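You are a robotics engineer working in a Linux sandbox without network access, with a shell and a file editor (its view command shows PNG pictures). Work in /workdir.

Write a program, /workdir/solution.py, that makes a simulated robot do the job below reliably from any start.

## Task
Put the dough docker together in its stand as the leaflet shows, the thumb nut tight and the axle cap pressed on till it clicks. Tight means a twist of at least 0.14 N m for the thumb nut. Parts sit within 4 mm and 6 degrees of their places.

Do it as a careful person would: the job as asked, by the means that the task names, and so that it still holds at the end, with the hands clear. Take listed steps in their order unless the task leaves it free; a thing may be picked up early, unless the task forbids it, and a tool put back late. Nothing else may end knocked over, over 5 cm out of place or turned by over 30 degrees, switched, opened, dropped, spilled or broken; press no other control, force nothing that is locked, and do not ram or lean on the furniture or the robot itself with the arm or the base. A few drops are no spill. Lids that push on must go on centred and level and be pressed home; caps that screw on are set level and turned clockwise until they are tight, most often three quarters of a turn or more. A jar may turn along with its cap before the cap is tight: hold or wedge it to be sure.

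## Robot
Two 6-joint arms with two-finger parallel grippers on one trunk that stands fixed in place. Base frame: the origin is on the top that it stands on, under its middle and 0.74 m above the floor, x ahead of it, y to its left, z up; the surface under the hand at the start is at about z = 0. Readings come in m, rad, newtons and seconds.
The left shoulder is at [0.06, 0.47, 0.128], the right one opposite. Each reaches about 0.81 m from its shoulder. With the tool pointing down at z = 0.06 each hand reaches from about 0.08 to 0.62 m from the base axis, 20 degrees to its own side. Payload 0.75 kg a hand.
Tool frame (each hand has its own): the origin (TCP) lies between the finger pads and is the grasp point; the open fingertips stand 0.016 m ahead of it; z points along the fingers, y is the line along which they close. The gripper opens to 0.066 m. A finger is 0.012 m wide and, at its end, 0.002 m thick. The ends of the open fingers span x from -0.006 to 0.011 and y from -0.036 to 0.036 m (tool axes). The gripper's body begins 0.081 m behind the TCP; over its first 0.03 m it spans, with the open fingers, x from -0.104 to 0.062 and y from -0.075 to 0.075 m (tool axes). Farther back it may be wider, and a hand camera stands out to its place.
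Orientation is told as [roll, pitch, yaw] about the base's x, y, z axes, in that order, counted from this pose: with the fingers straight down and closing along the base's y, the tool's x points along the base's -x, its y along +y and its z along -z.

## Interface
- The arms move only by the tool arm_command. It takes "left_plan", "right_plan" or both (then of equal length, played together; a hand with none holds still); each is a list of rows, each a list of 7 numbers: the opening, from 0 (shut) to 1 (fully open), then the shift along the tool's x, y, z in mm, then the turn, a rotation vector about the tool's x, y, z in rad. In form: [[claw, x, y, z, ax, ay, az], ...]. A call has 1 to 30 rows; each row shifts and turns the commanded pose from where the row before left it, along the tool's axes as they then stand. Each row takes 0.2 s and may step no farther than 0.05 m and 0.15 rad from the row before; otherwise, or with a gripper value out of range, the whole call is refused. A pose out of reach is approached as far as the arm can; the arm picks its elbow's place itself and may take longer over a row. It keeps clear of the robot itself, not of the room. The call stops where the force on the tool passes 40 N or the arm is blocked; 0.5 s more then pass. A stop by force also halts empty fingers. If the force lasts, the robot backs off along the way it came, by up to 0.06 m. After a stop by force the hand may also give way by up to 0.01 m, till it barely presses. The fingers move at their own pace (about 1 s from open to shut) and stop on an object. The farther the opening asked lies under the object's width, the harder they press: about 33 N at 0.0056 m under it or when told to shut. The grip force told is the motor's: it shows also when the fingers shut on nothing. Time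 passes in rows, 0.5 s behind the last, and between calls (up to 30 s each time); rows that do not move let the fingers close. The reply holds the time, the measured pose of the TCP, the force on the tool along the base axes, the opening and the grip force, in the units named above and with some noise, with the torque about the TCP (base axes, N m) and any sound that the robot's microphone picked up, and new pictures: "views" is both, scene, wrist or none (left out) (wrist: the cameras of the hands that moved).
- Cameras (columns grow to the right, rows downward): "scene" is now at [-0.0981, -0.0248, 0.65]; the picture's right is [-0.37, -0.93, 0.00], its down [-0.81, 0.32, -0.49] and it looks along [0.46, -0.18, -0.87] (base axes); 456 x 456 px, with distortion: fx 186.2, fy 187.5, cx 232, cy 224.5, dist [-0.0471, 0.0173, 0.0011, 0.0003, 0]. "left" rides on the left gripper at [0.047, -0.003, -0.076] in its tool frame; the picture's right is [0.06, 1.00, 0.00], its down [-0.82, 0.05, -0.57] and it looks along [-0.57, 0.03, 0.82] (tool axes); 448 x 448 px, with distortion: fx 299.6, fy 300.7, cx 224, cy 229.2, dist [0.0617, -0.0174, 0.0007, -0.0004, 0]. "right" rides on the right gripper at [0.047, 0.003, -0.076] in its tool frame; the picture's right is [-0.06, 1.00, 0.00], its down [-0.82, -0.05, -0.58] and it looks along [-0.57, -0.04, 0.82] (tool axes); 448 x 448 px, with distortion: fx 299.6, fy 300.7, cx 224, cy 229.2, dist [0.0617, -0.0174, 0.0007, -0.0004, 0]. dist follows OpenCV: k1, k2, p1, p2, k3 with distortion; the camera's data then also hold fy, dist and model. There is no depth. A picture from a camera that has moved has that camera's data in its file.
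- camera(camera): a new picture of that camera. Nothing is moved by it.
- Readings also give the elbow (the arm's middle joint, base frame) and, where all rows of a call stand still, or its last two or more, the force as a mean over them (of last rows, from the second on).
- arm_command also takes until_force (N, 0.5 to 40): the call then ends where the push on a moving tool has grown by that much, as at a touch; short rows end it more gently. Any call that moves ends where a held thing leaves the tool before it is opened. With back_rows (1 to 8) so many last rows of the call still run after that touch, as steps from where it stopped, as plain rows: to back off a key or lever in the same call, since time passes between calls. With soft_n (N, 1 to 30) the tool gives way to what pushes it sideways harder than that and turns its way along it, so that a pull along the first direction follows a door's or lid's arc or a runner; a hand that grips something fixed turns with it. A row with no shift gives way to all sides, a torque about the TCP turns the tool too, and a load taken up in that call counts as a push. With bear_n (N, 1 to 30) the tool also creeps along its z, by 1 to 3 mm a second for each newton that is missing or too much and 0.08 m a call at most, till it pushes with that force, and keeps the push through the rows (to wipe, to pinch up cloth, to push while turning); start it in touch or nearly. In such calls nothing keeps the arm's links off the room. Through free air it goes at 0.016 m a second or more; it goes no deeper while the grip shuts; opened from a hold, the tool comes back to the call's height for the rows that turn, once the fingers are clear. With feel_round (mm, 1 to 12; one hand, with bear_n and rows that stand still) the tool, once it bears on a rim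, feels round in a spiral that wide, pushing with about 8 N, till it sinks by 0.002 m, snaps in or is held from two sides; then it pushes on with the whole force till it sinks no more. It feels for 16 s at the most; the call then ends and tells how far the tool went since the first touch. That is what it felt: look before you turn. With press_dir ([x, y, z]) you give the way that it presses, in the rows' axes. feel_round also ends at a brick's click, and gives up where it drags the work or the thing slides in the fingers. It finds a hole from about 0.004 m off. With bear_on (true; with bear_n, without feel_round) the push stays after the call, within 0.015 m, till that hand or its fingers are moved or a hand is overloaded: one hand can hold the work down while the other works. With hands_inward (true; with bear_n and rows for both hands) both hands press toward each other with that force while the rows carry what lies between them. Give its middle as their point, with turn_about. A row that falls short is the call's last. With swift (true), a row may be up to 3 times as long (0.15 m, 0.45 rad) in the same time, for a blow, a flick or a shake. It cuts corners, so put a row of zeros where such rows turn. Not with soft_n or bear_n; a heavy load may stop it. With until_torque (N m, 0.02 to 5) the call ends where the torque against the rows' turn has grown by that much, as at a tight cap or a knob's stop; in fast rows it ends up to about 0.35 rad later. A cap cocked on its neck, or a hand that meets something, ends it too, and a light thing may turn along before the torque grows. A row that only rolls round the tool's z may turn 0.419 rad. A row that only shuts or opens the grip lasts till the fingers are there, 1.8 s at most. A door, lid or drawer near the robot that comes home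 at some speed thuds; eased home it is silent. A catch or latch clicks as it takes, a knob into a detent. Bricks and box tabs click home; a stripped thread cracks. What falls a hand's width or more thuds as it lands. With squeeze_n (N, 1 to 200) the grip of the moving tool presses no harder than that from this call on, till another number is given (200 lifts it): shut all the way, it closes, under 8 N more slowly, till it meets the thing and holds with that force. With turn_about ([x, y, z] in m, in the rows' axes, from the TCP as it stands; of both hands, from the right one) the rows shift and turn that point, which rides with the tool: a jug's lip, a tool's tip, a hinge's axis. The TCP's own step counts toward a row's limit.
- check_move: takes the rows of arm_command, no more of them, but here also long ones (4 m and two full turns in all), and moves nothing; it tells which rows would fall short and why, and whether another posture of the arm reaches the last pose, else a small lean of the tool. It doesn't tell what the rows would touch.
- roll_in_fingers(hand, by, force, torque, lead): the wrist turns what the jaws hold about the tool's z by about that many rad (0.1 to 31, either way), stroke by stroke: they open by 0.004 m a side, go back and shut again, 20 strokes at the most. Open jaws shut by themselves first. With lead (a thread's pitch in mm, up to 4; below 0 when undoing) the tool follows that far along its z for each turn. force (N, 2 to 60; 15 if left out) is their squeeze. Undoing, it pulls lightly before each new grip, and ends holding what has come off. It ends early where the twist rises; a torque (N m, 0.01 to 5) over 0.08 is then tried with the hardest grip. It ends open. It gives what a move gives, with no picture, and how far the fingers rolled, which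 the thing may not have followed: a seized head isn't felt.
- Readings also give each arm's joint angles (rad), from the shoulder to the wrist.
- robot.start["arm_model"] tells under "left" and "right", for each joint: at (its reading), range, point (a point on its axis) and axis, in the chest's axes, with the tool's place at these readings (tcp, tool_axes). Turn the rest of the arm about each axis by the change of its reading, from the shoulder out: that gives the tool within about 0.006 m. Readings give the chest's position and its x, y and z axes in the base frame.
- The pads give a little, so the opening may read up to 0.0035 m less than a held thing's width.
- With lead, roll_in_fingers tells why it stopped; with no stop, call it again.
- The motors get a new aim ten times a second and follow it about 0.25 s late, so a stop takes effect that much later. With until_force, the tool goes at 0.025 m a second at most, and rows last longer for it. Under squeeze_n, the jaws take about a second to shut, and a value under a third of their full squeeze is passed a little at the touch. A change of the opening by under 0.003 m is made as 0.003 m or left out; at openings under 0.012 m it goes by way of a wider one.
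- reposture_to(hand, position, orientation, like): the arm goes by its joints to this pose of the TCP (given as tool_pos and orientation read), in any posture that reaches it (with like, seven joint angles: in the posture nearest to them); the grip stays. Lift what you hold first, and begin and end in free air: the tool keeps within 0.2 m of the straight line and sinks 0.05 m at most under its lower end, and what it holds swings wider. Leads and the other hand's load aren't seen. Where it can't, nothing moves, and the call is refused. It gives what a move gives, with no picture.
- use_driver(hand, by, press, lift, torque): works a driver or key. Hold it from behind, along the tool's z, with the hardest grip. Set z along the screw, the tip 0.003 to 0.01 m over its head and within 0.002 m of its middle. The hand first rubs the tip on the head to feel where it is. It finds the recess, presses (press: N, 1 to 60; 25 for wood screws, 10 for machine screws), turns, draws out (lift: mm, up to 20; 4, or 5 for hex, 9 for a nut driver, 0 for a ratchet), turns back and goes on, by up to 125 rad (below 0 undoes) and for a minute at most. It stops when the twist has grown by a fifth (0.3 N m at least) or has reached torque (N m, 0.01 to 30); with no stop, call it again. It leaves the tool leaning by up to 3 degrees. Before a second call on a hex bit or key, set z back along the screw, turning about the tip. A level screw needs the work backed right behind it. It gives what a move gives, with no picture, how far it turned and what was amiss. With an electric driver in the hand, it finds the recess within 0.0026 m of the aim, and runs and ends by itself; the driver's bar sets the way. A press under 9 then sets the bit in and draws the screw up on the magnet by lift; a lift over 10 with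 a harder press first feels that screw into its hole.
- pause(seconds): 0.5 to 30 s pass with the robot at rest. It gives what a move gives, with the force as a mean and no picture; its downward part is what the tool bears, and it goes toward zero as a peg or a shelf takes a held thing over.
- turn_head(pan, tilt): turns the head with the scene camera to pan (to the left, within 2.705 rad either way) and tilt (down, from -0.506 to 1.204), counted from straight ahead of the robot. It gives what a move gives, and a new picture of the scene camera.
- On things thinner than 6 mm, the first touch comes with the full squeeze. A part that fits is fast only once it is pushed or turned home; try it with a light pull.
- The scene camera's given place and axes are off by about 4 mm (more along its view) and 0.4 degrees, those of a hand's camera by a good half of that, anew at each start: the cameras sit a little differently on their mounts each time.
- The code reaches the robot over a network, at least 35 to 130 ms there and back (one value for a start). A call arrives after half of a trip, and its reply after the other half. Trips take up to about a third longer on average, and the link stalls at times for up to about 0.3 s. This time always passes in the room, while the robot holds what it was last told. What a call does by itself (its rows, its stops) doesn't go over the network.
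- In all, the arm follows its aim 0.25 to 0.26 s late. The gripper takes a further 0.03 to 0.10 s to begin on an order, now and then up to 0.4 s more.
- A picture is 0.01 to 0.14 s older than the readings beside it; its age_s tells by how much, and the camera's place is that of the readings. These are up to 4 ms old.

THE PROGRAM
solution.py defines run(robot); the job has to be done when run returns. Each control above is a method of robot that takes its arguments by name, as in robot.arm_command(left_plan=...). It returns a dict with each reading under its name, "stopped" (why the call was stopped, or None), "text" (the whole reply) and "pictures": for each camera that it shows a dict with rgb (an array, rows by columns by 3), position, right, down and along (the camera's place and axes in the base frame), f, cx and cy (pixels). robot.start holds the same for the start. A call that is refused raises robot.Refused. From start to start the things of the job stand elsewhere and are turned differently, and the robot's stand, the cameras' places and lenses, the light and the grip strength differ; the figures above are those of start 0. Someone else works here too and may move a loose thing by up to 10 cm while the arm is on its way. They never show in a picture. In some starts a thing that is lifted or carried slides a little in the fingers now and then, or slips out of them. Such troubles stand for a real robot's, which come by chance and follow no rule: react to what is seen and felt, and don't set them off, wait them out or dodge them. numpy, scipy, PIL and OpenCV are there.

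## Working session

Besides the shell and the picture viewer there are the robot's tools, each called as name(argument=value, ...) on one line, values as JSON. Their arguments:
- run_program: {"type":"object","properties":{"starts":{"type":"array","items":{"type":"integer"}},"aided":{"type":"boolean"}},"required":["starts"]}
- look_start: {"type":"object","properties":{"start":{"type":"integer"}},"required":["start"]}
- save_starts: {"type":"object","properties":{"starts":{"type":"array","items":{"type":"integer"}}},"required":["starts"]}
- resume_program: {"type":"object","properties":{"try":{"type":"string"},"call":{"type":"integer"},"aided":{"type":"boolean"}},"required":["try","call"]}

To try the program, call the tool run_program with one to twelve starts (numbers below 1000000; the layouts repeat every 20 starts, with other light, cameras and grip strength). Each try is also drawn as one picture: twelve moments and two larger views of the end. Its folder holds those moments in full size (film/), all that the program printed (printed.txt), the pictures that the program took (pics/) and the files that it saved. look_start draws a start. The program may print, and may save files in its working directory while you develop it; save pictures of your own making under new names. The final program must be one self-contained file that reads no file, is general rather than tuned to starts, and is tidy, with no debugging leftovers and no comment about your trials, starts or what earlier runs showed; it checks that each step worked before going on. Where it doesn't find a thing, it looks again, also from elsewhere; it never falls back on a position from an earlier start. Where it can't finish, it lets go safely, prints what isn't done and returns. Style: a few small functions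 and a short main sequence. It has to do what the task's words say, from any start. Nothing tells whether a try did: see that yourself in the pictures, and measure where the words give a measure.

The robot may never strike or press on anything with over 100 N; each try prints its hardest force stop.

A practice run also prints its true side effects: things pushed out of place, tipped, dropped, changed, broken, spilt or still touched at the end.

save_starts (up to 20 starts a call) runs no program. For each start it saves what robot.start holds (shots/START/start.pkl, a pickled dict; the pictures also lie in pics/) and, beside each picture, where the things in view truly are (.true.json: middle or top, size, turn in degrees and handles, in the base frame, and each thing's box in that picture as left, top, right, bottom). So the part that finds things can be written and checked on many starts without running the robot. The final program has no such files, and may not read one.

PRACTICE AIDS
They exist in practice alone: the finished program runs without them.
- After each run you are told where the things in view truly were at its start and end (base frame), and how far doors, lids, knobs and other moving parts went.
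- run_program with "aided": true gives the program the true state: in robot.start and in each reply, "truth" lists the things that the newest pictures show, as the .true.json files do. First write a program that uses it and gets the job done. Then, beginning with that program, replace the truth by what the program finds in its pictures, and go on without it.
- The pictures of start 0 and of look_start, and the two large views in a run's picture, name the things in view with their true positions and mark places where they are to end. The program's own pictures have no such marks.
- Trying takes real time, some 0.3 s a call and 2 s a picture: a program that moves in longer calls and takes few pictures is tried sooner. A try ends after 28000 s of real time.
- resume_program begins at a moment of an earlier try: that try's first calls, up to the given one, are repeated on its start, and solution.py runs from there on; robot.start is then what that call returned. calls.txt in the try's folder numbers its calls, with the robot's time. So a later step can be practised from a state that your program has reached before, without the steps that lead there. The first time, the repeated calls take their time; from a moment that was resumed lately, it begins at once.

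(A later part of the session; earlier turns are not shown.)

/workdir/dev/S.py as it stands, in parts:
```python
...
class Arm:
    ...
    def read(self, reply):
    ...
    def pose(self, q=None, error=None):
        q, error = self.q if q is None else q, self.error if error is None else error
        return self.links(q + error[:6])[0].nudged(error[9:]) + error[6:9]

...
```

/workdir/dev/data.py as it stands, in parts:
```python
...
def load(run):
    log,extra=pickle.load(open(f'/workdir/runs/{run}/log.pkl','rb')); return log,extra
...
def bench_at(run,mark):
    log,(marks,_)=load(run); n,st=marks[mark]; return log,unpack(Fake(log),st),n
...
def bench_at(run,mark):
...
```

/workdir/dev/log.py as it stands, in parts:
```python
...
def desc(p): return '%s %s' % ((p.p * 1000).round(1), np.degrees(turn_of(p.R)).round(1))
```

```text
                                                                                                                                                                                                                                                                                                                                                                                                                                                                                                                                                                                                                                                                                                                                                                                                                                                                                                                                                                                                                                                                                                                                                                                                                                                                                                                                                                                                                                                                                                                                                                                                               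                                                                                                                                                                                                                                                                                                                                                                                                                                                                                                                                                                     .

start 84: the program ran to its end; ended at 1480 s after 732 calls; force stops 0; side effects: none; picture: runs/027_start84/film.png
truly, at the start (base frame, m): docker frame middle [0.369, -0.104, 0.024], turned -90.0 degrees; end disc middle [0.31, -0.3, 0.025], turned -90.0 degrees; pin wheel middle [0.195, 0.162, 0.026], turned -90.0 degrees; spacer middle [0.185, -0.305, 0.025], turned -90.0 degrees; pin wheel middle [0.195, 0.072, 0.026], turned -90.0 degrees; spacer middle [0.185, -0.368, 0.025], turned -90.0 degrees; pin wheel middle [0.285, 0.162, 0.026], turned -90.0 degrees; spacer middle [0.245, -0.305, 0.025], turned -90.0 degrees; pin wheel middle [0.285, 0.072, 0.026], turned -90.0 degrees; spacer middle [0.245, -0.368, 0.025], turned -90.0 degrees; pin wheel middle [0.365, 0.117, 0.026], turned -90.0 degrees; end disc middle [0.31, -0.372, 0.025], turned -90.0 degrees; thumb nut middle [0.451, -0.277, 0.019], turned -152.0 degrees; axle cap middle [0.44, -0.375, 0.021], turned 41.0 degrees; docker stand middle [0.22, -0.13, 0.064], turned -90.0 degrees; docker drying board middle [0.305, -0.1, 0.014], turned -90.0 degrees
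truly, at the end (base frame, m): docker frame middle [0.22, -0.144, 0.11], turned -90.0 degrees; end disc middle [0.31, -0.3, 0.025], turned -90.0 degrees; pin wheel middle [0.22, -0.054, 0.062], turned -69.0 degrees; pin wheel middle [0.22, -0.055, 0.105], turned -35.0 degrees; pin wheel middle [0.22, -0.054, 0.084], turned -106.0 degrees; spacer middle [0.245, -0.305, 0.025], turned -90.0 degrees; pin wheel middle [0.426, 0.045, 0.018], turned 162.0 degrees; spacer middle [0.22, -0.054, 0.116], turned -164.0 degrees; pin wheel middle [0.365, 0.117, 0.026], turned -90.0 degrees; thumb nut middle [0.451, -0.277, 0.019], turned -152.0 degrees; axle cap middle [0.44, -0.375, 0.021], turned 41.0 degrees; docker stand middle [0.22, -0.13, 0.064], turned -90.0 degrees; docker drying board middle [0.305, -0.1, 0.014], turned -90.0 degrees
l [424.  52.  24.] [427.2  46.2  23.4] [  0.    0.  -16.8] share 0.82 colour 1.00 3
 pick wheel left lean 0.01 seen 0.84 colour 1.00 [-0.4 -0.2  0. ]
  off [-0.1  0.2 -0.5]
  gap 0.0536
  load [-0.4  0.   0.1] [-0.1  0.   0. ] share 0.70 0.69
Trouble: there is no room to reach the axle
 put down wheel [425.6  44.   25. ] [ 0.3 -0.2 90.4]
NOT DONE (<function add_part at 0x7fd0561e94e0>, 'wheel')
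                                                                                                                                                                                                                                                                                                                                                                                                                                                                                                                                                                                                                                                                                                                                                                                                                                                                                                                                                                                                                                                                                                                                                                                                                                                                                                                                                                                                                                                                                                                                                                                                                                                                                                                                                                                                                                                                                                                                                                                                                                                                                                                                                                                    .

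start 87: the program ran to its end; ended at 2101 s after 1022 calls; force stops 0; side effects: none; picture: runs/027_start87/film.png
truly, at the start (base frame, m): docker frame middle [0.319, -0.054, 0.024], turned -90.0 degrees; end disc middle [0.26, -0.25, 0.025], turned -90.0 degrees; pin wheel middle [0.145, 0.212, 0.026], turned -90.0 degrees; spacer middle [0.135, -0.255, 0.025], turned -90.0 degrees; pin wheel middle [0.145, 0.122, 0.026], turned -90.0 degrees; spacer middle [0.135, -0.318, 0.025], turned -90.0 degrees; pin wheel middle [0.235, 0.212, 0.026], turned -90.0 degrees; spacer middle [0.195, -0.255, 0.025], turned -90.0 degrees; pin wheel middle [0.235, 0.122, 0.026], turned -90.0 degrees; spacer middle [0.195, -0.318, 0.025], turned -90.0 degrees; pin wheel middle [0.315, 0.167, 0.026], turned -90.0 degrees; end disc middle [0.26, -0.322, 0.025], turned -90.0 degrees; thumb nut middle [0.406, -0.195, 0.019], turned -39.0 degrees; axle cap middle [0.373, -0.338, 0.021], turned -21.0 degrees
truly, at the end (base frame, m): docker frame middle [0.171, -0.094, 0.11], turned -91.0 degrees; end disc middle [0.172, -0.004, 0.16], turned -126.0 degrees; pin wheel middle [0.171, -0.004, 0.062], turned -70.0 degrees; pin wheel middle [0.171, -0.004, 0.105], turned -144.0 degrees; pin wheel middle [0.171, -0.004, 0.084], turned -110.0 degrees; pin wheel middle [0.172, -0.004, 0.149], turned 71.0 degrees; pin wheel middle [0.172, -0.005, 0.127], turned -73.0 degrees; thumb nut middle [0.172, -0.005, 0.174], turned -56.0 degrees; axle cap middle [0.172, -0.005, 0.195], turned 16.0 degrees; docker stand middle [0.17, -0.08, 0.064], turned -90.0 degrees; docker drying board middle [0.255, -0.05, 0.014], turned -90.0 degrees
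  0.1] [ 0. -0.  0.] share 0.91 0.91
  tip [1.8 0.5 1.4] 0.77
  load [ 0.  -0.1  0.1] [ 0. -0.  0.] share 0.82 0.84
  before [-0.1 -0.8 -0.1] inside 7.8
  [1012] heard: snap
   press [-0. -0. -5.] [0.6, 3.7, 14.6] [ -0. -12.   3.  -1.  -8.  -0.]
  tip [2.7 0.4 0. ] 0.69
  on axle cap [ 0.1 -0.3  1.7] share 0.75 colour 1.00 under 0.55
mark ring13 1021 t=2097
mark set_upright 1021 t=2097
ALL DONE
                                                                                                                                                                                                                                                                                                                                                                                                                                                                                                                                                                                                                                                                                                                                                                                                                                                                                                                                                                                                                                                                                                                                                                                                                                                                                                                                                                                                                                                                                                                                                                                                                                                                                                                                                                                                                                                                                                                                                                                                                                                                                  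                                                                                                  .
```

```bash
cd /workdir; cat dev/sum.sh; dev/sum.sh 027 14
```

```text
#!/bin/bash
# sum.sh NNN : troubles of a batch
for d in /workdir/runs/$1_start*; do echo "== $(basename $d)"; grep -nE "Trouble|FORCED|CRASH|DONE|BREAK|Not done|put down|heard: [^s]|stopped.*(force|blocked)" $d/printed.txt | cut -c1-${3:-130} | head -${2:-16}; done
== 027_start82
8:FORCED DROP frame [272.3 -84.5 161.4] [-111.1  102.1    7.6]
9:  [83] heard: thud
10:Trouble: forced drop
128:FORCED DROP disc [ 274.7 -243.5   45.1] [  23.7 -150.9    5.8]
129:Trouble: forced drop
147:Trouble: the right arm cannot reach that far
148: put down nut [ 382.5 -190.5   27. ] [  0.1  -0.7 -18.1]
156:Trouble: the right arm cannot reach that far
157: put down nut [ 382.5 -190.5   26.8] [ 0.  -0.1 -0.1]
165:Trouble: the right arm cannot reach that far
166: put down nut [ 382.6 -190.5   26.8] [-0.   0.   0.1]
174:Trouble: the right arm cannot reach that far
175: put down nut [ 382.6 -190.6   26.9] [ 0.5 -0.  -0.1]
183:Trouble: the right arm cannot reach that far
== 027_start83
186: put down cap [ 381.6 -160.3   21.7] [ 58.2  83.7 -84.1]
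200:Trouble: the fingers have missed the nut
204:ALL DONE
== 027_start84
7:FORCED DROP frame [ 367.  -104.3  159.1] [ 125.  -126.6  -19.4]
8:  [76] heard: thud
9:Trouble: forced drop
69:FORCED DROP spacer [ 178.5 -304.2   43.2] [167.8 -27.3  42.1]
70:Trouble: forced drop
87:FORCED DROP wheel [199.3  74.1  81.4] [  24.5 -150.6    5.7]
88:Trouble: forced drop
119:FORCED DROP wheel [246.9   4.7 213.7] [  79.4 -136.7   18.3]
120:  [478] heard: thud
121:Trouble: forced drop
129:Trouble: there is no room to reach the axle
130: put down wheel [425.6  44.   25.4] [  0.1  -0.6 161.8]
138:Trouble: there is no room to reach the axle
139: put down wheel [425.6  44.   24.9] [ 0.1  0.2 90.3]
== 027_start86
52:  [228] stopped: stopped in row 15 (left hand): the force on the tool passed its limit at 46 N (the readings are from
53:Trouble: stopped in row 15 (left hand): the force on the tool passed its limit at 46 N (the readings are from after the stop)
58:Trouble: the axle is not to be seen
63:Trouble: the axle is not to be seen
68:Trouble: the axle is not to be seen
73:Trouble: the axle is not to be seen
78:Trouble: the axle is not to be seen
83:Trouble: the axle is not to be seen
84:NOT DONE (<function add_part at 0x7f010e7894e0>, 'wheel')
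== 027_start87
8:FORCED DROP frame [ 160.  -113.   148.7] [-84.3  57.7 -43.9]
9:Trouble: forced drop
32:FORCED DROP disc [200.1 -26.2 219.7] [ -48. -146.  -12.]
33:  [191] heard: thud
34:Trouble: forced drop
92:FORCED DROP wheel [197.4 -22.4 220.4] [159.2 -52.6  36.5]
93:Trouble: forced drop
121:FORCED DROP wheel [173.5  -6.2 222.8] [  47.2 -145.5   11.8]
122:  [498] heard: thud
123:Trouble: forced drop
130:Trouble: the fingers have missed the wheel
157:Trouble: there is no room to take the wheel
161:Trouble: there is no room to take the wheel
168: put down wheel [ 312.1 -148.1   26.7] [ 0.1  0.2 36.8]
== 027_start88
171:Trouble: the cap is not where it was
188:ALL DONE
== 027_start89
175: put down cap [ 378.1 -195.8   12.9] [-173.3   47.3    0.6]
180: put down cap [ 314.2 -139.3   21.6] [-86.3 -40.2 -38.2]
195:ALL DONE
== 027_start90
180: put down cap [ 380.5 -198.1   13.4] [ -15.9 -176.9   -4.5]
185: put down cap [367.1  98.   21.6] [ -28.1 -114.3 -109.3]
200:ALL DONE
== 027_start91
8:FORCED DROP frame [ 155.3 -110.3  148.6] [-84.6  57.1 -43.8]
9:Trouble: forced drop
19:Trouble: there is no room to take the frame
24:Trouble: there is no room to take the frame
30:Trouble: there is no room to take the frame
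35:Trouble: there is no room to take the frame
55:Trouble: the frame is not to be seen
63:Trouble: there is no room to take the frame
64:NOT DONE (<function seat_frame at 0x7f0c281e80e0>,)
== 027_start94
182:ALL DONE
```

```bash
cd /workdir && head -c 6000 runs/027_start86/printed.txt
```

```text
survey 0.14 13 18
mark survey 48 t=133
 locate nut [ 339. -188.   26.] [ 338.  -186.7   25.7] [0. 0. 0.] share 0.62 colour 1.00 3
 locate cap [ 437. -272.   29.] [ 451.9 -274.6    1.8] [ 58.3 134.2 -27.1] share 0.63 colour 1.00 3
mark find_parts 64 t=168
grip right [ -10.5 -106.8   79.8] [-84.7  57.3 -43.6] frame [240.8  33.7  24.2] [ 0.1 89.9 -0.2] [240.9  32.5  24.6] [ 0.2 89.9 -0.4] share 0.67 red 1.00
stand [172.6 -81.   23.5] [ 0.   0.  -0.2] [172.6 -80.9  23.7] [ 0.   0.  -0.2] share 0.98 2
stand [172.6 -80.9  23.7] [ 0.   0.  -0.2] [172.8 -80.7  23.9] [ 0.   0.  -0.2] share 0.69 2
 frame [-0.3  0.2  0. ] [ 0.1 -0.2  0.5] share 0.75
at [ 0.  -0.2  2. ] [ 0.  -0.1  0. ]
stand [172.8 -80.7  23.9] [ 0.   0.  -0.2] [172.7 -80.7  24. ] [ 0.   0.  -0.2] share 0.79 2
 frame [ 0.  -0.9  1.3] [ 0.  -0.1  0.2] share 0.81
seated [ 0.  -0.9  1.3] [ 0.  -0.1  0.2]
mark frame 103 t=246
 pick disc right lean 0.48 seen 1.00 colour 1.00 [ 0.  -0.1  0.3]
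  off [ 0.7  0.2 -0.2]
  gap 0.0334
  load [-0.3 -0.  -0. ] [-0.1  0.2  0. ] share 0.85 0.83
  tip [ 0.  -2.2 -0.2] 0.58
  load [ 0.1  0.1 -0.4] [-0.1  0.3  0. ] share 0.95 0.96
  before [-0.1 -0.2  1.9] inside 9.5
  tip [ 1.2 -0.   1. ] 0.58
  on axle disc [-0.1 -0.3  0.1] share 0.82 colour 0.88 under 0.00
mark ring1 136 t=301
 pick wheel left lean 0.48 seen 0.72 colour 1.00 [-0.3  0.1 -0.1]
  off [-0.7  0.9  0. ]
  gap 0.0536
  load [ 0.1 -0.  -0. ] [-0.  0. -0.] share 0.41 0.47
  tip [0.8 1.3 1. ] 0.64
  load [-0.1  0.  -0.2] [ 0.   0.4 -0. ] share 0.53 0.59
  before [-0.6 -0.3 -0.2] inside 5.5
  tip [2.6 1.2 0.9] 0.68
  on axle wheel [ 0.2  0.2 -0.5] share 0.62 colour 0.98 under 0.00
mark ring2 169 t=361
 pick spacer right lean 0.48 seen 0.71 colour 0.99 [0.7 0.5 0.1]
  off [-0.2 -0.  -0.2]
  gap 0.0201
  load [-0.6 -0.3  0.1] [-0.1 -0.1  0. ] share 0.98 0.97
  tip [ 2.9 -0.6  0.2] 0.73
  load [0.2 0.1 0.1] [ 0.3 -0.  -0. ] share 0.68 0.68
  before [0.2 0.4 0.7] inside 8.0
  tip [2.1 0.1 0.1] 0.65
  on axle spacer [-0.3 -0.2 -0.1] share 0.56 colour 0.96 under 0.90
mark ring3 202 t=419
 pick wheel left lean 0.48 seen 0.70 colour 1.00 [0.1 0.1 0.1]
  off [ 1.  -0.4  0.8]
  gap 0.0536
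  load [-0.1 -0.3 -0.1] [ 0.  0. -0.] share 0.50 0.60
  tip [1.6 0.9 0.8] 0.5
  load [ 0.  -0.  -0.2] [-0.1 -0.1 -0. ] share 0.53 0.58
  before [ 0.7 -0.5  3.6] inside 5.9
  [228] stopped: stopped in row 15 (left hand): the force on the tool passed its limit at 46 N (the readings are from
Trouble: stopped in row 15 (left hand): the force on the tool passed its limit at 46 N (the readings are from after the stop)
  tip [ 7.7  4.9 -3. ] 0.28
  tip [ 7.1 -0.9  1.1] 0.24
stand [172.7 -80.7  24. ] [ 0.   0.  -0.2] [172.4 -80.6  24.3] [ 0.   0.  -0.2] share 0.73 2
  tip [12.8 -4.5 -0.9] 0.21
Trouble: the axle is not to be seen
  tip [-13.7   1.7  -1. ] 0.34
  tip [-14.9  -4.4   2.1] 0.23
stand [172.4 -80.6  24.3] [ 0.   0.  -0.2] [172.3 -80.3  24.4] [ 0.   0.  -0.2] share 0.73 2
  tip [-7.6  2.3  2.1] 0.24
Trouble: the axle is not to be seen
  tip [-1.9  3.2 -2. ] 0.26
  tip [-20.   -4.3   3. ] 0.36
stand [172.3 -80.3  24.4] [ 0.   0.  -0.2] [172.4 -80.4  24.3] [ 0.   0.  -0.2] share 0.75 2
  tip [-6.   2.2  2. ] 0.25
Trouble: the axle is not to be seen
  tip [-13.3   1.4  -1.1] 0.34
  tip [-16.2  -5.8  -1.1] 0.3
stand [172.4 -80.4  24.3] [ 0.   0.  -0.2] [172.6 -80.4  24.2] [ 0.   0.  -0.2] share 0.70 2
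  tip [-7.3  1.  -2.8] 0.24
Trouble: the axle is not to be seen
  tip [-13.5   0.9   0. ] 0.27
  tip [-19.7   5.5  -1.1] 0.27
stand [172.6 -80.4  24.2] [ 0.   0.  -0.2] [172.3 -80.7  24. ] [ 0.   0.  -0.3] share 0.76 2
  tip [-5.8  2.6 -2. ] 0.23
Trouble: the axle is not to be seen
  tip [-12.7  -4.5  -1.1] 0.27
  tip [-19.8   6.   -0.9] 0.27
stand [172.3 -80.7  24. ] [ 0.   0.  -0.3] [172.3 -80.7  23.9] [ 0.   0.  -0.2] share 0.76 2
  tip [-6.9  1.7 -2.9] 0.26
Trouble: the axle is not to be seen
NOT DONE (<function add_part at 0x7f010e7894e0>, 'wheel')
                                                                                                                                                                                                                                                                                                                                                                                                                                                                                                                                                                                                                                                                                                                                                                                                                                                                                                                                                                                                                                                                                                                                                                                                                                                                                                                                                                                                                                                                                                                                                                                                                                                                                                                                                                                                                                                                                                                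                                                                                                                                                                                                                            
```

```bash
cd /workdir && cat dev/trace.py dev/log.py dev/data.py; sed -n 220,236p runs/027_start86/calls.txt | cut -c1-400
```

```text
# trace.py run name [thr]: where a named thing truly moved
import sys; sys.path.insert(0,'/workdir/dev')
from data import *
log,(marks,_)=load(sys.argv[1]); thr=float(sys.argv[3]) if len(sys.argv)>3 else .0025; last=None
print({k:v[0] for k,v in marks.items() if k in('frame','ring11','ring12','ring13')})
for i,(n,k,r) in enumerate(log):
    for t in r.get('truth',[]):
        if t['name']==sys.argv[2]:
            c=np.r_[t['centre'],t['foot_top_z']]
            if last is None or np.abs(c-last).max()>thr: print(i,t['centre'],t['foot_top_z'],[v for kk,v in t.items() if kk.startswith('turn')]); last=c

import pickle, traceback, base64, time
np.set_printoptions(precision=4, suppress=True, linewidth=200)
class Spy:
    def __init__(s, robot):
        s._r = robot; s.start = robot.start; s.Refused = robot.Refused; s.log = [('start', {}, robot.start)]; s.marks = {}
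    def __getattr__(s, name):
        def f(**k):
            t0 = time.time(); r = getattr(s._r, name)(**k); s.log.append((name, k, r)); r['real'] = (t0, time.time())
            if r.get('stopped'): print('  [%d] stopped:' % (len(s.log) - 1), r['stopped'][:100])
            for l in r['text'].split('\n'):
                if not l.startswith(('left_', 'right_', 'chest', 'head pan', 'time', 'left joints allow', 'right joints allow', 'stops so far')) and l.strip() and l not in (r.get('stopped') or ''):
                    print('  [%d]' % (len(s.log) - 1), l[:150])
            return r
        return f
    def mark(s, name, bench):
        s.marks[name] = (len(s.log) - 1, pack(bench)); print('mark', name, len(s.log) - 1, 't=%.0f' % s.log[-1][2].get('time', 0))
    def save(s, extra=None): pickle.dump((s.log, (s.marks, extra)), open('log.pkl', 'wb'))
def flat(o):
    if isinstance(o, Pose): return ('Pose', o.p.copy(), o.R.copy())
    if isinstance(o, (list, tuple)): return type(o)(flat(x) for x in o)
    if isinstance(o, dict): return {k: flat(v) for k, v in o.items()}
    return o.copy() if isinstance(o, np.ndarray) else o
def unflat(o):
    if isinstance(o, tuple) and len(o) == 3 and isinstance(o[0], str) and o[0] == 'Pose': return Pose(o[1], o[2])
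    if isinstance(o, (list, tuple)): return type(o)(unflat(x) for x in o)
    if isinstance(o, dict): return {k: unflat(v) for k, v in o.items()}
    return o
def pack(bench):
    return flat(({k: v for k, v in vars(bench).items() if k not in ('robot', 'arms', 'left', 'right')},
                 [{k: v for k, v in vars(a).items() if k not in ('robot', 'reply')} for a in bench.arms]))
def unpack(robot, state):
    b, arms = unflat(state); bench = Bench.__new__(Bench); vars(bench).update(b); bench.robot = robot
    bench.arms = bench.left, bench.right = Arm.__new__(Arm), Arm.__new__(Arm)
    for a, d in zip(bench.arms, arms):
        vars(a).update(d); a.robot = robot; a.reply = robot.start
    return bench
STATE = None
def begin(robot):
    robot = Spy(robot)
    return robot, unpack(robot, pickle.loads(base64.b64decode(STATE))) if STATE else Bench(robot)
def desc(p): return '%s %s' % ((p.p * 1000).round(1), np.degrees(turn_of(p.R)).round(1))
import sys; sys.path.insert(0,'/workdir/dev')
from S import *
import S, pickle, glob
np.set_printoptions(precision=4, suppress=True, linewidth=200)
def load(run):
    log,extra=pickle.load(open(f'/workdir/runs/{run}/log.pkl','rb')); return log,extra
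class Fake:
    def __init__(s,log): s.start=log[0][2]
def truth(log,upto=None):
    T={}
    for n,k,r in log[:upto]:
        for t in r.get('truth',[]): T[(t['name'],)+(tuple(t['centre'][:2]) if t['name'] in('spacer','end disc','pin wheel') else ())]=t
    return list(T.values())
def show(v,k=1,gamma=.7):
    im=((np.clip(v.image,0,255)/255)**gamma*255).astype(np.uint8)
    return cv2.resize(im,None,fx=k,fy=k,interpolation=cv2.INTER_CUBIC)
def sheet(ims,path,cols=None):
    cols=cols or max(1,min(len(ims),1900//ims[0].shape[1])); ims=[cv2.resize(np.ascontiguousarray(i),ims[0].shape[1::-1]) for i in ims]
    ims=ims+[ims[0]*0]*(-len(ims)%cols)
    cv2.imwrite(path,np.vstack([np.hstack(ims[i:i+cols]) for i in range(0,len(ims),cols)])[...,::-1])
def overlay(v,items,size=380,margin=12,centre=None,half=None,label='',gamma=.7,raw=None,dots=True):
    """items: (shape,pose) pairs; crops round them"""
    P=[]
    for shape,pose in items:
        p,t,tint=visible_outline(v,shape,pose)
        if len(p):
            uv=v.project(pose@p); off,pw=v.edges(uv,v.normals(pose@p,t@pose.R.T),tint,1.5); P.append(np.c_[uv,(np.abs(off)<.8)&(pw>2.4)])
    P=np.vstack(P) if P else np.zeros((0,3))
    if centre is None:
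        centre=(P[:,:2].min(0)+P[:,:2].max(0))/2 if len(P) else np.array([224,224.])
    if half is None: half=np.ptp(P[:,:2],axis=0).max()/2+margin if len(P) else 224
    k=size/2/half; A=np.array([[-k,0,size/2+k*centre[0]],[0,-k,size/2+k*centre[1]]])
    if not v.arm: A=np.array([[k,0,size/2-k*centre[0]],[0,k,size/2-k*centre[1]]])
    im=cv2.warpAffine(((np.clip(v.raw if hasattr(v,'raw') else v.image,0,255)/255)**gamma*255).astype(np.uint8),A,(size,size),flags=cv2.INTER_CUBIC)
    if dots:
        for u,w,g in P: cv2.circle(im,tuple(int(round(x*8)) for x in A@[u,w,1]),9,(0,255,0) if g else (255,0,255),-1,cv2.LINE_AA,3)
    cv2.putText(im,str(label),(3,12),0,.42,(255,255,0))
    return im
def views_of(log,arms=None,lo=0,hi=None):
    arms=arms or {h:Arm(Fake(log),h) for h in ('left','right')}
    for i,(n,k,r) in list(enumerate(log))[lo:hi]:
        for h,a in arms.items():
            if h+'_tool_pos' in r: a.read(r)
            if i and h in r.get('pictures',{}):
                v=View(r['pictures'][h],a); v.raw=r['pictures'][h]['rgb']; v.i=i; yield v
def calibrated(run):
    log,_=load(run); cal,marks,kinds,board=pickle.load(open('/workdir/tmp/cal2.pkl','rb'))[run]
    arms={h:Arm(Fake(log),h) for h in ('left','right')}
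    for h,a in arms.items(): a.error,a.mount=cal[h]
    return log,list(views_of(log,arms)),marks,kinds,board
KIND={'end disc':'disc','spacer':'spacer','pin wheel':'wheel'}
def true_views(run):
    """views with cameras calibrated against the true ring places"""
    log,V,marks,kinds,board=calibrated(run)
    T=[(KIND[t['name']],np.r_[t['centre'][:2],t['foot_top_z'][1]]) for t in truth(log) if t['name'] in KIND]
    obs=[]
    for v in V:
        for k,m in zip(kinds[:11],marks[:11]):
            if norm(m-v.camera.p)<.4 and v.shows(m[None])[0]:
                p,s,c=fit([v],ring(k),Pose(m),[.005]*3+[0]*3,(3,2,1.5))
                P=min((t[1] for t in T),key=lambda t:norm(t-m))
                if s>.6 and c>30 and norm(P-m)<.015: obs.append((v,P,v.project(p.p)))
    for a in {v.arm for v in V}:
        O=[o for o in obs if o[0].arm is a]; W=[v for v in V if v.arm is a]
        def res(x):
            cam={v:a.pose(v.q,x*ERROR_SIZE)@a.mount for v in W}
            return np.r_[x,np.concatenate([v.project(P,cam[v])-uv for v,P,uv in O])/.3]
        a.error=least_squares(res,a.error/ERROR_SIZE,loss='soft_l1',f_scale=3).x*ERROR_SIZE
    return log,list(views_of(log,{v.arm.name:v.arm for v in V}))
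def fit_dims(items,make,d,free,reaches=(4,3,2,1.5,1.5)):
    """items: (view,pose); make(d)->shape ; d dict"""
    d=dict(d)
    for reach in reaches:
        J=[];E=[];W=[]
        for v,pose in items:
            eye=pose.inverse()@v.camera.p; rows=make(d)(eye)
            if not len(rows): continue
            ok=v.shows(pose@rows[:,:3])&(norm(rows[:,:3]-eye)<.33)
            if not ok.any(): continue
            P=pose@rows[ok,:3]; uv=v.project(P); n=v.normals(P,rows[ok,3:6]@pose.R.T); off,pw=v.edges(uv,n,rows[ok,6:],reach)
            cols=[]
            for k in free:
                r2=make({**d,k:d[k]+1e-6})(eye)
                cols.append(((v.project(pose@r2[ok,:3])-uv)*n).sum(1)*1e3 if len(r2)==len(rows) else off*0)
            J.append(np.array(cols).T);E.append(off);W.append(np.clip((pw-1.5)/6,0,1))
        J,E,W=np.vstack(J),np.concatenate(E),np.concatenate(W); st=np.zeros(len(free))
        for sc in reach/np.array([1,2,3,3]):
            w=W/(1+((E-J@st)/sc)**2)**2; st=np.linalg.solve(J.T@(J*w[:,None])+np.eye(len(free))*.5,J.T@(w*E))
        for k,s in zip(free,st): d[k]+=s/1000
    print({k:round(float(d[k])*1000,2) for k in free},'good',((np.abs(E-J@st)<.8)&(W>.15)).mean().round(2))
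    return d
exec(open('/workdir/dev/log.py').read())
def bench_at(run,mark):
    log,(marks,_)=load(run); n,st=marks[mark]; return log,unpack(Fake(log),st),n
def run_views(run,mark,lo=0,hi=None):
    log,b,n=bench_at(run,mark); return log,b,list(views_of(log,{'left':b.left,'right':b.right},lo,hi))
_bench_at=bench_at
def bench_at(run,mark):
    log,b,n=_bench_at(run,mark)
    if not hasattr(b,'leaflet'):
        v=View([r for nme,k,r in log if nme=='turn_head'][0]['pictures']['scene']); board=board_in(v); L=leaflet_in(v,board)
        m=load(run)[1][0]['survey'][0]; q=[a.q for a in b.arms]; V=list(views_of(log,{'left':b.left,'right':b.right},0,m+1))
        b.board=best_fit(V,board_shape,[board],[0.004, 0.004, 0, 0, 0, 0.02], 0.024)[0]; b.leaflet=b.board@board.inverse()@L
        for a in b.arms: a.read(log[n][2])
    return log,b,n
220 453.5 s arm_command
221 454.3 s arm_command
222 456.5 s arm_command
223 458.1 s arm_command
224 459.7 s arm_command
225 461.1 s arm_command
226 462.5 s arm_command
227 464.3 s arm_command
228 468.0 s arm_command
229 469.4 s arm_command
230 471.6 s arm_command
231 472.6 s arm_command
232 477.5 s arm_command
233 481.1 s arm_command
234 482.6 s arm_command
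235 483.4 s arm_command
236 485.6 s arm_command
```

View /workdir/runs/027_start86/film.png

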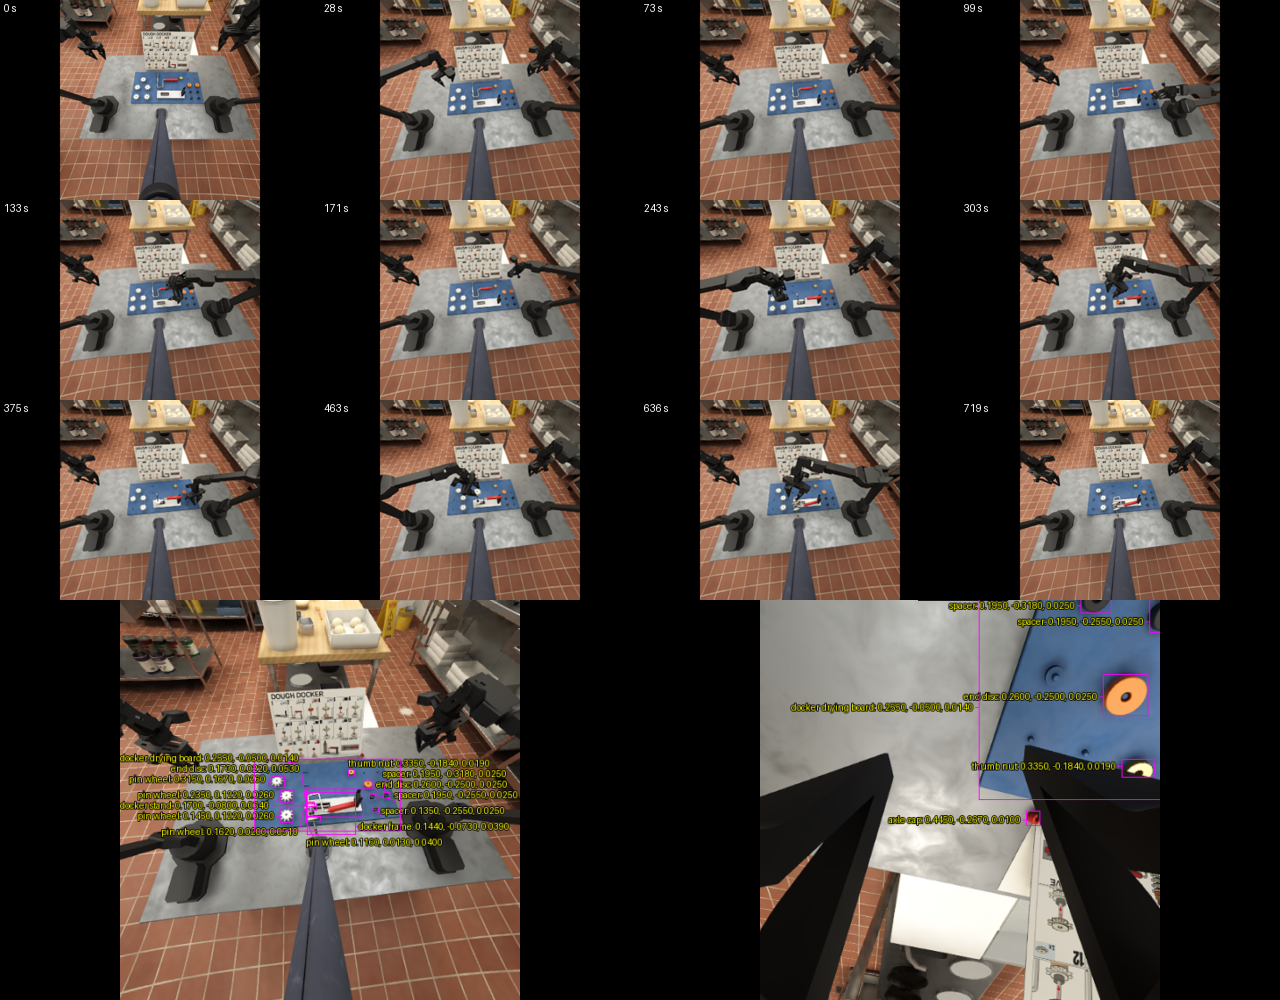

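```bash
cd /workdir && cat > tmp/a1.py <<'E'
import sys; sys.path.insert(0,'/workdir/dev')
from data import *
log,b,n=bench_at('027_start86','ring3')
a=b.left
for i in range(214,234):
    nm,k,r=log[i]; a.read(r)
    print(i,[(kk,len(v) if isinstance(v,list) else v) for kk,v in k.items()],desc(a.pose()),r['left_ft_force'],r['left_finger_gap'],(a.q).round(3), r.get('heard'))
print(log[228][2]['text'])
print(np.array(log[228][1]['left_plan']).round(2))
for i in range(214,240):
    for t in log[i][2].get('truth',[]):
        if t['name'] in('docker frame',) or t['name']=='pin wheel' and t['centre'][2]>.04: print(i,t['name'],t['centre'],t['foot_top_z'])
E
python3 tmp/a1.py
```

```text
214 [('left_plan', 6)] [238.8 214.2  42.8] [ 111.5 -112.1   27.4] [-0.4, 0.3, -8.1] 0.0536 [-0.756 -0.097  2.462 -0.677  0.555 -1.793] None
215 [('left_plan', 5)] [239.5 215.2  83.5] [ 111.8 -111.8   27.2] [-0.4, 0.7, -7.6] 0.0536 [-0.751 -0.206  2.399 -0.536  0.698 -1.968] None
216 [('left_plan', 1), ('views', 'wrist')] [239.7 215.   84. ] [ 111.8 -112.    27. ] [-0.7, 0.9, -7.7] 0.0536 [-0.752 -0.205  2.395 -0.532  0.702 -1.971] None
217 [('left_plan', 12)] [186.9  35.2 235.9] [  91.5 -126.3   22.2] [-4.4, 10.2, -5.8] 0.0536 [-1.161  0.075  1.537 -0.32   1.189 -2.377] None
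218 [('left_plan', 4)] [190.4  35.  222. ] [  91.1 -126.    21.7] [0.9, -1.5, 3.8] 0.0536 [-1.149  0.086  1.571 -0.34   1.156 -2.344] None
219 [('left_plan', 1), ('views', 'wrist')] [190.4  35.  221.7] [  91.1 -126.    21.7] [0.1, -1.3, 4.4] 0.0536 [-1.149  0.086  1.571 -0.34   1.155 -2.344] None
220 [('left_plan', 8)] [161.9 -43.4 218.8] [  91.6 -126.2   21.6] [-4.0, 14.9, -5.7] 0.0536 [-1.283  0.309  1.27  -0.273  1.189 -2.515] None
221 [('left_plan', 1), ('views', 'wrist')] [161.9 -43.6 219. ] [  91.6 -126.2   21.5] [-4.4, 13.2, -6.0] 0.0536 [-1.283  0.31   1.268 -0.273  1.19  -2.516] None
222 [('left_plan', 6)] [173.8  -1.3 227.4] [  91.3 -126.8   22.7] [4.4, -13.3, 4.4] 0.0536 [-1.229  0.173  1.436 -0.289  1.166 -2.442] None
223 [('left_plan', 5)] [173.1  -0.7 220.4] [  91.6 -126.8   21.5] [0.5, -3.2, 5.4] 0.0536 [-1.229  0.179  1.448 -0.293  1.162 -2.441] None
224 [('left_plan', 5)] [173.9  -1.2 212.8] [  91.7 -126.    21.8] [0.1, -3.2, 5.1] 0.0536 [-1.225  0.179  1.477 -0.307  1.129 -2.43 ] None
225 [('left_plan', 4)] [175.4  -0.8 212.4] [  91.7 -125.9   21.9] [-1.7, 5.9, -0.1] 0.0536 [-1.221  0.179  1.478 -0.308  1.128 -2.427] None
226 [('left_plan', 4)] [176.2  -2.6 212.3] [  91.6 -125.9   22.5] [-1.4, 2.1, 2.5] 0.0536 [-1.222  0.181  1.478 -0.307  1.119 -2.424] None
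227 [('left_plan', 6)] [175.5  -3.5 202.8] [  91.2 -125.9   22.5] [1.8, -2.1, 4.5] 0.0536 [-1.222  0.186  1.503 -0.317  1.09  -2.408] None
228 [('left_plan', 15)] [173.6  -5.3 165. ] [  90.2 -123.5   26.2] [-0.7, 2.8, 0.5] 0.0445 [-1.221  0.182  1.656 -0.385  0.896 -2.327] None
229 [('left_plan', 2)] [173.2  -5.  164.9] [  90.  -123.7   26. ] [0.1, -1.4, 1.4] 0.0646 [-1.222  0.182  1.656 -0.384  0.899 -2.324] None
230 [('left_plan', 8)] [174.6  -3.1 238. ] [  90.  -124.    26.3] [-1.1, -1.5, -5.6] 0.0646 [-1.219  0.142  1.463 -0.326  1.115 -2.423] None
231 [('right_plan', 2)] [174.6  -2.9 238.8] [  90.2 -123.9   26.4] [0.6, -2.4, -5.5] 0.0646 [-1.22   0.141  1.462 -0.324  1.116 -2.427] None
232 [('left_plan', 21)] [262.4 395.1 250.1] [ 32.7 176.9  -2.7] [6.7, -3.6, 4.2] 0.0646 [-0.342 -0.48   1.961 -0.003  1.66  -0.015] None
233 [('right_plan', 15)] [261.9 395.5 249.4] [ -32.7 -176.9    2.7] [6.5, -4.0, 2.9] 0.0646 [-0.341 -0.481  1.964 -0.003  1.66  -0.014] None
time: 468.0
left_tool_pos: [0.1708, -0.0051, 0.1605]
left_orientation: [-0.009, 0.529, 1.283]
left_ft_force: [-0.7, 2.8, 0.5]
left_ft_torque: [-0.19, 0.05, 0.08]
left_finger_gap: 0.0445
left_grip_force: 33.2
left_joint angles: [1.222, 0.182, 0.0, 1.656, 0.386, 0.895, 2.325]
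left_elbow: [0.099, 0.3641, 0.4121]
right_tool_pos: [0.2589, -0.4007, 0.2474]
right_orientation: [0.005, 0.0, 0.332]
right_ft_force: [0.6, 1.0, 1.0]
right_ft_torque: [-0.1, 0.22, -0.01]
right_finger_gap: 0.0502
right_grip_force: 0.0
right_joint angles: [0.33, -0.489, 0.0, 1.972, 0.005, 1.658, -0.003]
right_elbow: [-0.0229, -0.4991, 0.4212]
left joints allow a turn about the tool's z of: [5.236, -0.698]
chest position: [-0.0001, 0.0, 0.1279]
chest axes: [[1.0, 0.0, 0.0], [0.0, 1.0, 0.0], [0.0, 0.0, 1.0]]
head pan, tilt: [-0.099, 1.098]
stops so far: 1, the hardest at 46 N
stopped in row 15 (left hand): the force on the tool passed its limit at 46 N (the readings are from after the stop); the commanded pose is now the measured one
[[ 0.    0.    0.    0.    0.    0.    0.  ]
 [ 0.   -2.53  0.07  4.93 -0.    0.    0.  ]
 [ 0.   -2.53  0.07  4.93 -0.    0.    0.  ]
 [ 0.   -2.52  0.08  4.93 -0.    0.    0.  ]
 [ 0.   -2.52  0.08  4.93 -0.    0.    0.  ]
 [ 0.   -2.52  0.08  4.93 -0.    0.    0.  ]
 [ 0.   -2.52  0.08  4.93 -0.    0.    0.  ]
 [ 0.   -1.44  2.18  5.5  -0.   -0.    0.  ]
 [ 0.   -2.52  0.08  4.93 -0.    0.    0.  ]
 [ 0.   -2.52  0.08  4.93 -0.    0.    0.  ]
 [ 0.   -2.52  0.08  4.93 -0.    0.    0.  ]
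 [ 0.   -2.52  0.08  4.93 -0.    0.    0.  ]
 [ 0.   -2.52  0.08  4.93 -0.    0.    0.  ]
 [ 0.   -2.52  0.08  4.93 -0.    0.    0.  ]
 [ 0.    0.    0.    0.    0.    0.    0.  ]]
214 docker frame [0.171, -0.093, 0.11] [0.024, 0.196]
214 pin wheel [0.17, -0.004, 0.062] [0.056, 0.068]
215 docker frame [0.171, -0.093, 0.11] [0.024, 0.196]
215 pin wheel [0.17, -0.004, 0.062] [0.056, 0.068]
215 pin wheel [0.236, 0.213, 0.078] [0.072, 0.084]
216 docker frame [0.171, -0.093, 0.11] [0.024, 0.196]
216 pin wheel [0.17, -0.004, 0.062] [0.056, 0.068]
216 pin wheel [0.236, 0.213, 0.078] [0.072, 0.084]
217 docker frame [0.171, -0.093, 0.11] [0.024, 0.196]
217 pin wheel [0.17, -0.004, 0.062] [0.056, 0.068]
217 pin wheel [0.184, 0.033, 0.23] [0.224, 0.236]
218 docker frame [0.171, -0.093, 0.11] [0.024, 0.196]
218 pin wheel [0.17, -0.004, 0.062] [0.056, 0.068]
218 pin wheel [0.187, 0.033, 0.216] [0.21, 0.222]
219 docker frame [0.171, -0.093, 0.11] [0.024, 0.196]
219 pin wheel [0.17, -0.004, 0.062] [0.056, 0.068]
219 pin wheel [0.187, 0.033, 0.216] [0.209, 0.222]
220 docker frame [0.171, -0.093, 0.11] [0.024, 0.196]
220 pin wheel [0.17, -0.004, 0.062] [0.056, 0.068]
220 pin wheel [0.159, -0.045, 0.212] [0.206, 0.219]
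221 docker frame [0.171, -0.093, 0.11] [0.024, 0.196]
221 pin wheel [0.17, -0.004, 0.062] [0.056, 0.068]
221 pin wheel [0.159, -0.046, 0.213] [0.206, 0.219]
222 docker frame [0.171, -0.093, 0.11] [0.024, 0.196]
222 pin wheel [0.17, -0.004, 0.062] [0.056, 0.068]
222 pin wheel [0.171, -0.003, 0.221] [0.215, 0.228]
223 docker frame [0.171, -0.093, 0.11] [0.024, 0.196]
223 pin wheel [0.17, -0.004, 0.062] [0.056, 0.068]
223 pin wheel [0.17, -0.003, 0.214] [0.208, 0.221]
224 docker frame [0.171, -0.093, 0.11] [0.024, 0.196]
224 pin wheel [0.17, -0.004, 0.062] [0.056, 0.068]
224 pin wheel [0.171, -0.003, 0.206] [0.2, 0.213]
225 docker frame [0.171, -0.093, 0.11] [0.024, 0.196]
225 pin wheel [0.17, -0.004, 0.062] [0.056, 0.068]
225 pin wheel [0.172, -0.003, 0.206] [0.2, 0.212]
226 docker frame [0.171, -0.093, 0.11] [0.024, 0.196]
226 pin wheel [0.17, -0.004, 0.062] [0.056, 0.068]
226 pin wheel [0.173, -0.005, 0.206] [0.2, 0.212]
227 docker frame [0.171, -0.093, 0.11] [0.024, 0.196]
227 pin wheel [0.171, -0.005, 0.062] [0.055, 0.069]
227 pin wheel [0.172, -0.006, 0.199] [0.184, 0.213]
228 docker frame [0.172, -0.095, 0.11] [0.024, 0.196]
228 pin wheel [0.171, -0.006, 0.062] [0.055, 0.069]
228 pin wheel [0.174, -0.006, 0.175] [0.165, 0.184]
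229 docker frame [0.173, -0.095, 0.11] [0.023, 0.197]
229 pin wheel [0.173, -0.006, 0.062] [0.054, 0.07]
229 pin wheel [0.178, -0.006, 0.17] [0.163, 0.178]
230 docker frame [0.144, -0.073, 0.039] [0.004, 0.075]
230 pin wheel [0.16, 0.02, 0.051] [0.012, 0.09]
231 docker frame [0.144, -0.073, 0.039] [0.004, 0.075]
231 pin wheel [0.16, 0.02, 0.051] [0.012, 0.09]
232 docker frame [0.144, -0.073, 0.039] [0.004, 0.075]
232 pin wheel [0.16, 0.02, 0.051] [0.012, 0.09]
233 docker frame [0.144, -0.073, 0.039] [0.004, 0.075]
233 pin wheel [0.16, 0.02, 0.051] [0.012, 0.09]
234 docker frame [0.144, -0.073, 0.039] [0.004, 0.075]
234 pin wheel [0.16, 0.02, 0.051] [0.012, 0.09]
235 docker frame [0.144, -0.073, 0.039] [0.004, 0.075]
235 pin wheel [0.16, 0.02, 0.051] [0.012, 0.09]
236 docker frame [0.144, -0.073, 0.039] [0.004, 0.075]
236 pin wheel [0.16, 0.02, 0.051] [0.012, 0.09]
237 docker frame [0.144, -0.073, 0.039] [0.004, 0.075]
237 pin wheel [0.16, 0.02, 0.051] [0.012, 0.09]
238 docker frame [0.144, -0.073, 0.039] [0.004, 0.075]
238 pin wheel [0.16, 0.02, 0.051] [0.012, 0.09]
239 docker frame [0.144, -0.073, 0.039] [0.004, 0.075]
239 pin wheel [0.16, 0.02, 0.051] [0.012, 0.09]
```

```bash
cd /workdir && cat > tmp/a2.py <<'E'
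import sys,re; sys.path.insert(0,'/workdir/dev')
from data import *
import os
H={'pin wheel':(.012,.057),'spacer':(.01,.0215),'end disc':(.01,.036),'thumb nut':(.014,.03)}
for d in sorted(glob.glob('/workdir/runs/02[567]_start*')):
    run=os.path.basename(d)
    try: log,_=load(run)
    except Exception: continue
    out=[]
    prev={}
    for i,(n,k,r) in enumerate(log):
        for t in r.get('truth',[]):
            if t['name'] in H and .192<t['centre'][2]<.2035:
                fr=[u for u in r['truth'] if u['name']=='docker frame']
                if fr and abs(t['centre'][0]-fr[0]['centre'][0])<.012 and abs(t['centre'][1]-fr[0]['centre'][1]-.09)<.008:
                    h,D=H[t['name']]; ex=t['foot_top_z'][1]-t['foot_top_z'][0]
                    tilt=np.degrees((ex-h)/D)
                    if tilt>5: out.append('%d:%s:%.0f'%(i,t['name'].split()[1 if ' ' in t['name'] else 0],tilt))
    txt=open(d+'/printed.txt').read()
    ins=[float(x) for x in re.findall(r'inside (-?[\d.]+)',txt)]
    print(run,len(ins),'low',[x for x in ins if x<5.6],out)
E
python3 tmp/a2.py
```

```text
025_start40 13 low [4.6] []
025_start43 15 low [1.0, 4.0] ['510:wheel:15']
025_start46 5 low [3.4] []
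025_start49 12 low [] []
025_start50 13 low [3.7, 5.1] ['389:spacer:5', '390:spacer:5']
025_start52 13 low [] ['390:spacer:5']
025_start54 15 low [-0.7, 5.3, 0.8] ['216:spacer:8', '217:spacer:8', '218:spacer:8', '228:spacer:5', '295:spacer:5', '362:spacer:5', '463:wheel:6']
025_start56 14 low [1.6] ['502:nut:6']
026_start61 13 low [] ['392:wheel:5']
026_start62 1 low [] []
026_start63 15 low [4.3, 1.5] ['335:spacer:5', '369:wheel:5', '435:wheel:5', '446:wheel:6', '476:disc:6', '477:disc:6', '478:disc:8']
026_start64 9 low [4.5] ['166:wheel:5']
026_start65 13 low [] ['198:wheel:5', '271:wheel:6', '370:spacer:5', '372:spacer:5']
026_start66 13 low [0.7] []
026_start67 13 low [4.9] ['160:wheel:5', '257:spacer:5', '258:spacer:5', '259:spacer:5', '397:wheel:5']
026_start68 12 low [5.1] []
026_start69 13 low [] ['432:wheel:6']
026_start70 13 low [] ['395:spacer:5']
026_start71 3 low [] []
026_start73 13 low [] []
027_start82 11 low [] ['267:wheel:6', '366:spacer:5']
027_start83 14 low [0.6] ['300:wheel:5', '344:spacer:5', '410:spacer:8']
027_start84 9 low [3.7, 0.9] []
027_start86 4 low [5.5] ['227:wheel:17']
027_start87 14 low [0.4] []
027_start88 13 low [] ['427:wheel:5']
027_start89 14 low [1.6] ['229:wheel:5']
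027_start90 13 low [4.6, 4.7] ['295:wheel:5']
027_start91 0 low [] []
027_start94 13 low [] []
```

```bash
cd /workdir && sed -n 136,158p runs/027_start82/printed.txt | cut -c1-150; echo; sed -n 112,140p runs/027_start84/printed.txt | cut -c1-150; echo; sed -n 5,36p runs/027_start91/printed.txt | cut -c1-150
```

```text
  load [-0.1 -0.   0.1] [ 0.1  0.1 -0. ] share 0.79 0.79
  tip [ 8.9  0.8 -0.3] 0.74
  load [ 0. -0.  0.] [-0.  0.  0.] share 0.94 0.94
  before [ 0.2 -0.5  2.9] inside 12.1
  tip [ 8.2  1.  -0.9] 0.93
  on axle disc [ 0.4  0.4 -0.1] share 0.71 colour 1.00 under 0.05
mark ring11 540 t=1022
 pick nut right lean 0.01 seen 0.66 colour 0.78 [0.  0.  0.1]
  off [-0.3  0.5  0.8]
  gap 0.0278
  load [ 0.3 -0.9  0.2] [-0.3  0.1 -0. ] share 0.88 0.88
Trouble: the right arm cannot reach that far
 put down nut [ 382.5 -190.5   27. ] [  0.1  -0.7 -18.1]
  tip [ 8.5  1.1 -0.8] 0.9
  on axle nut [-0.1 -0.4  7.9] share 0.21 colour 0.28 under 1.00
 locate nut [ 381. -192.   26.] [ 382.2 -190.1   26.7] [0. 0. 0.] share 0.62 colour 1.00 3
 pick nut right lean 0.01 seen 0.74 colour 1.00 [ 0.5 -0.2 -0.2]
  off [-0.3  0.   0.7]
  gap 0.029
  load [-0.1  0.   0.2] [ 0.1 -0.1 -0. ] share 0.90 0.94
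Trouble: the right arm cannot reach that far
 put down nut [ 382.5 -190.5   26.8] [ 0.  -0.1 -0.1]
  tip [ 8.9  0.6 -1.3] 0.89

  tip [-1.7 -0.2 -1. ] 0.79
  on axle spacer [-0.   0.3  1.9] share 0.62 colour 0.93 under 0.96
mark ring7 462 t=910
 pick wheel left lean 0.48 seen 0.78 colour 1.00 [-0.1  0.1  0.3]
  off [0.1 0.1 1.5]
  gap 0.0536
  load [-0.1 -0.3  0.1] [ 0.1  0.  -0. ] share 0.56 0.60
FORCED DROP wheel [246.9   4.7 213.7] [  79.4 -136.7   18.3]
  [478] heard: thud
Trouble: forced drop
  tip [-1.9 -0.2  0.1] 0.76
  on axle wheel [-0.4  0.1 -0.8] share 0.28 colour 0.90 under 0.94
 locate wheel [246.   1.  24.] [243.2   5.4  30.5] [-11.5  23.2 131.1] share 0.81 colour 1.00 3
 pick wheel left lean 0.01 seen 0.82 colour 1.00 [-0.2  0.1 -0.3]
  off [-0.5 -0.6  0.3]
  gap 0.0536
  load [ 0.3 -0.4  0.1] [-0.  -0.1  0. ] share 0.42 0.56
Trouble: there is no room to reach the axle
 put down wheel [425.6  44.   25.4] [  0.1  -0.6 161.8]
  tip [-1.4 -0.3 -0.2] 0.8
  on axle wheel [-0.3 -0.4 -1.1] share 0.29 colour 0.94 under 0.96
 locate wheel [428.  44.  24.] [426.4  43.5  23.2] [  0.    0.  -16.8] share 0.79 colour 1.00 3
 pick wheel left lean 0.01 seen 0.84 colour 1.00 [-0.5  0.3  0.1]
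  off [ 1.  -1.   1.4]
  gap 0.0536
  load [-0.7 -0.1 -0. ] [ 0.  -0.1  0. ] share 0.68 0.65
Trouble: there is no room to reach the axle
 put down wheel [425.6  44.   24.9] [ 0.1  0.2 90.3]
  tip [-1.7 -0.3 -1. ] 0.75

mark find_parts 64 t=169
grip right [ -10.5 -106.8   79.8] [-84.7  57.3 -43.6] frame [232.9  35.5  24.2] [-0.3 89.9  0.1] [232.5  34.   24.8] [-0.2 89.9  0. ] share 0.80 red 1
stand [165.7 -79.6  23.7] [0.  0.  0.2] [165.5 -79.1  23.8] [0.  0.  0.1] share 0.89 2
FORCED DROP frame [ 155.3 -110.3  148.6] [-84.6  57.1 -43.8]
Trouble: forced drop
stand [165.5 -79.1  23.8] [0.  0.  0.1] [165.5 -79.5  23.8] [0.  0.  0.1] share 0.85 2
 frame [-0.   0.4  1.1] [-0.6  0.3  0.6] share 0.23
 frame [ -4.9   2.5 -16.3] [ 3.1 -0.7 -0.7] share 0.26
 find frame None None
 find frame [129.    5.7  35.4] [-4.4 97.5  8.3] None
 find frame None None
 find frame None None
 find frame None None
 find frame [129.7 -27.6  40.5] [ -5.6 101.6   9. ] [122.4  -8.5  49.1] [-3.9 97.1 11. ]
Trouble: there is no room to take the frame
stand [165.5 -79.5  23.8] [0.  0.  0.1] [165.4 -79.2  23.9] [0.  0.  0.1] share 0.82 2
 frame [-0.   0.9  1.2] [-0.7  0.3  0.6] share 0.23
 frame [-0.6  3.2  5.5] [10.8  3.1  1.2] share 0.26
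 find frame [122.   -6.5  28.4] [-2.1 81.1 11.1] [ 159.1 -258.3   23.1] [-119.    -6.7 -125.4]
Trouble: there is no room to take the frame
stand [165.4 -79.2  23.9] [0.  0.  0.1] [165.5 -78.9  24.1] [0.  0.  0.1] share 0.80 2
 frame [-0.2 -1.   1.2] [-0.1  0.4  0.4] share 0.20
 frame [ -5.6   8.6 -14. ] [-2.   4.4  2.4] share 0.27
 find frame [121.9  -7.3  32.1] [-10.1  94.5   4.3] None
 find frame [125.7  -2.8  22.3] [-4.  87.8  8.5] [ 160.7 -257.2   13. ] [-116.2   -4.2 -125. ]
Trouble: there is no room to take the frame
stand [165.5 -78.9  24.1] [0.  0.  0.1] [165.3 -79.   24.2] [0. 0. 0.] share 0.82 2
 frame [-0.1  1.2  1. ] [-1.2  0.9  0.6] share 0.23
 frame [8.7 2.9 3.2] [ 1.2  4.2 -1.4] share 0.25
 find frame [121.6  -7.7  30.5] [-10.2  93.7   4.3] [ 161.4 -258.2   19.8] [-121.8   -5.1 -119.6]
Trouble: there is no room to take the frame
stand [165.3 -79.   24.2] [0. 0. 0.] [165.3 -78.9  24.2] [0.  0.  0.1] share 0.82 2
```

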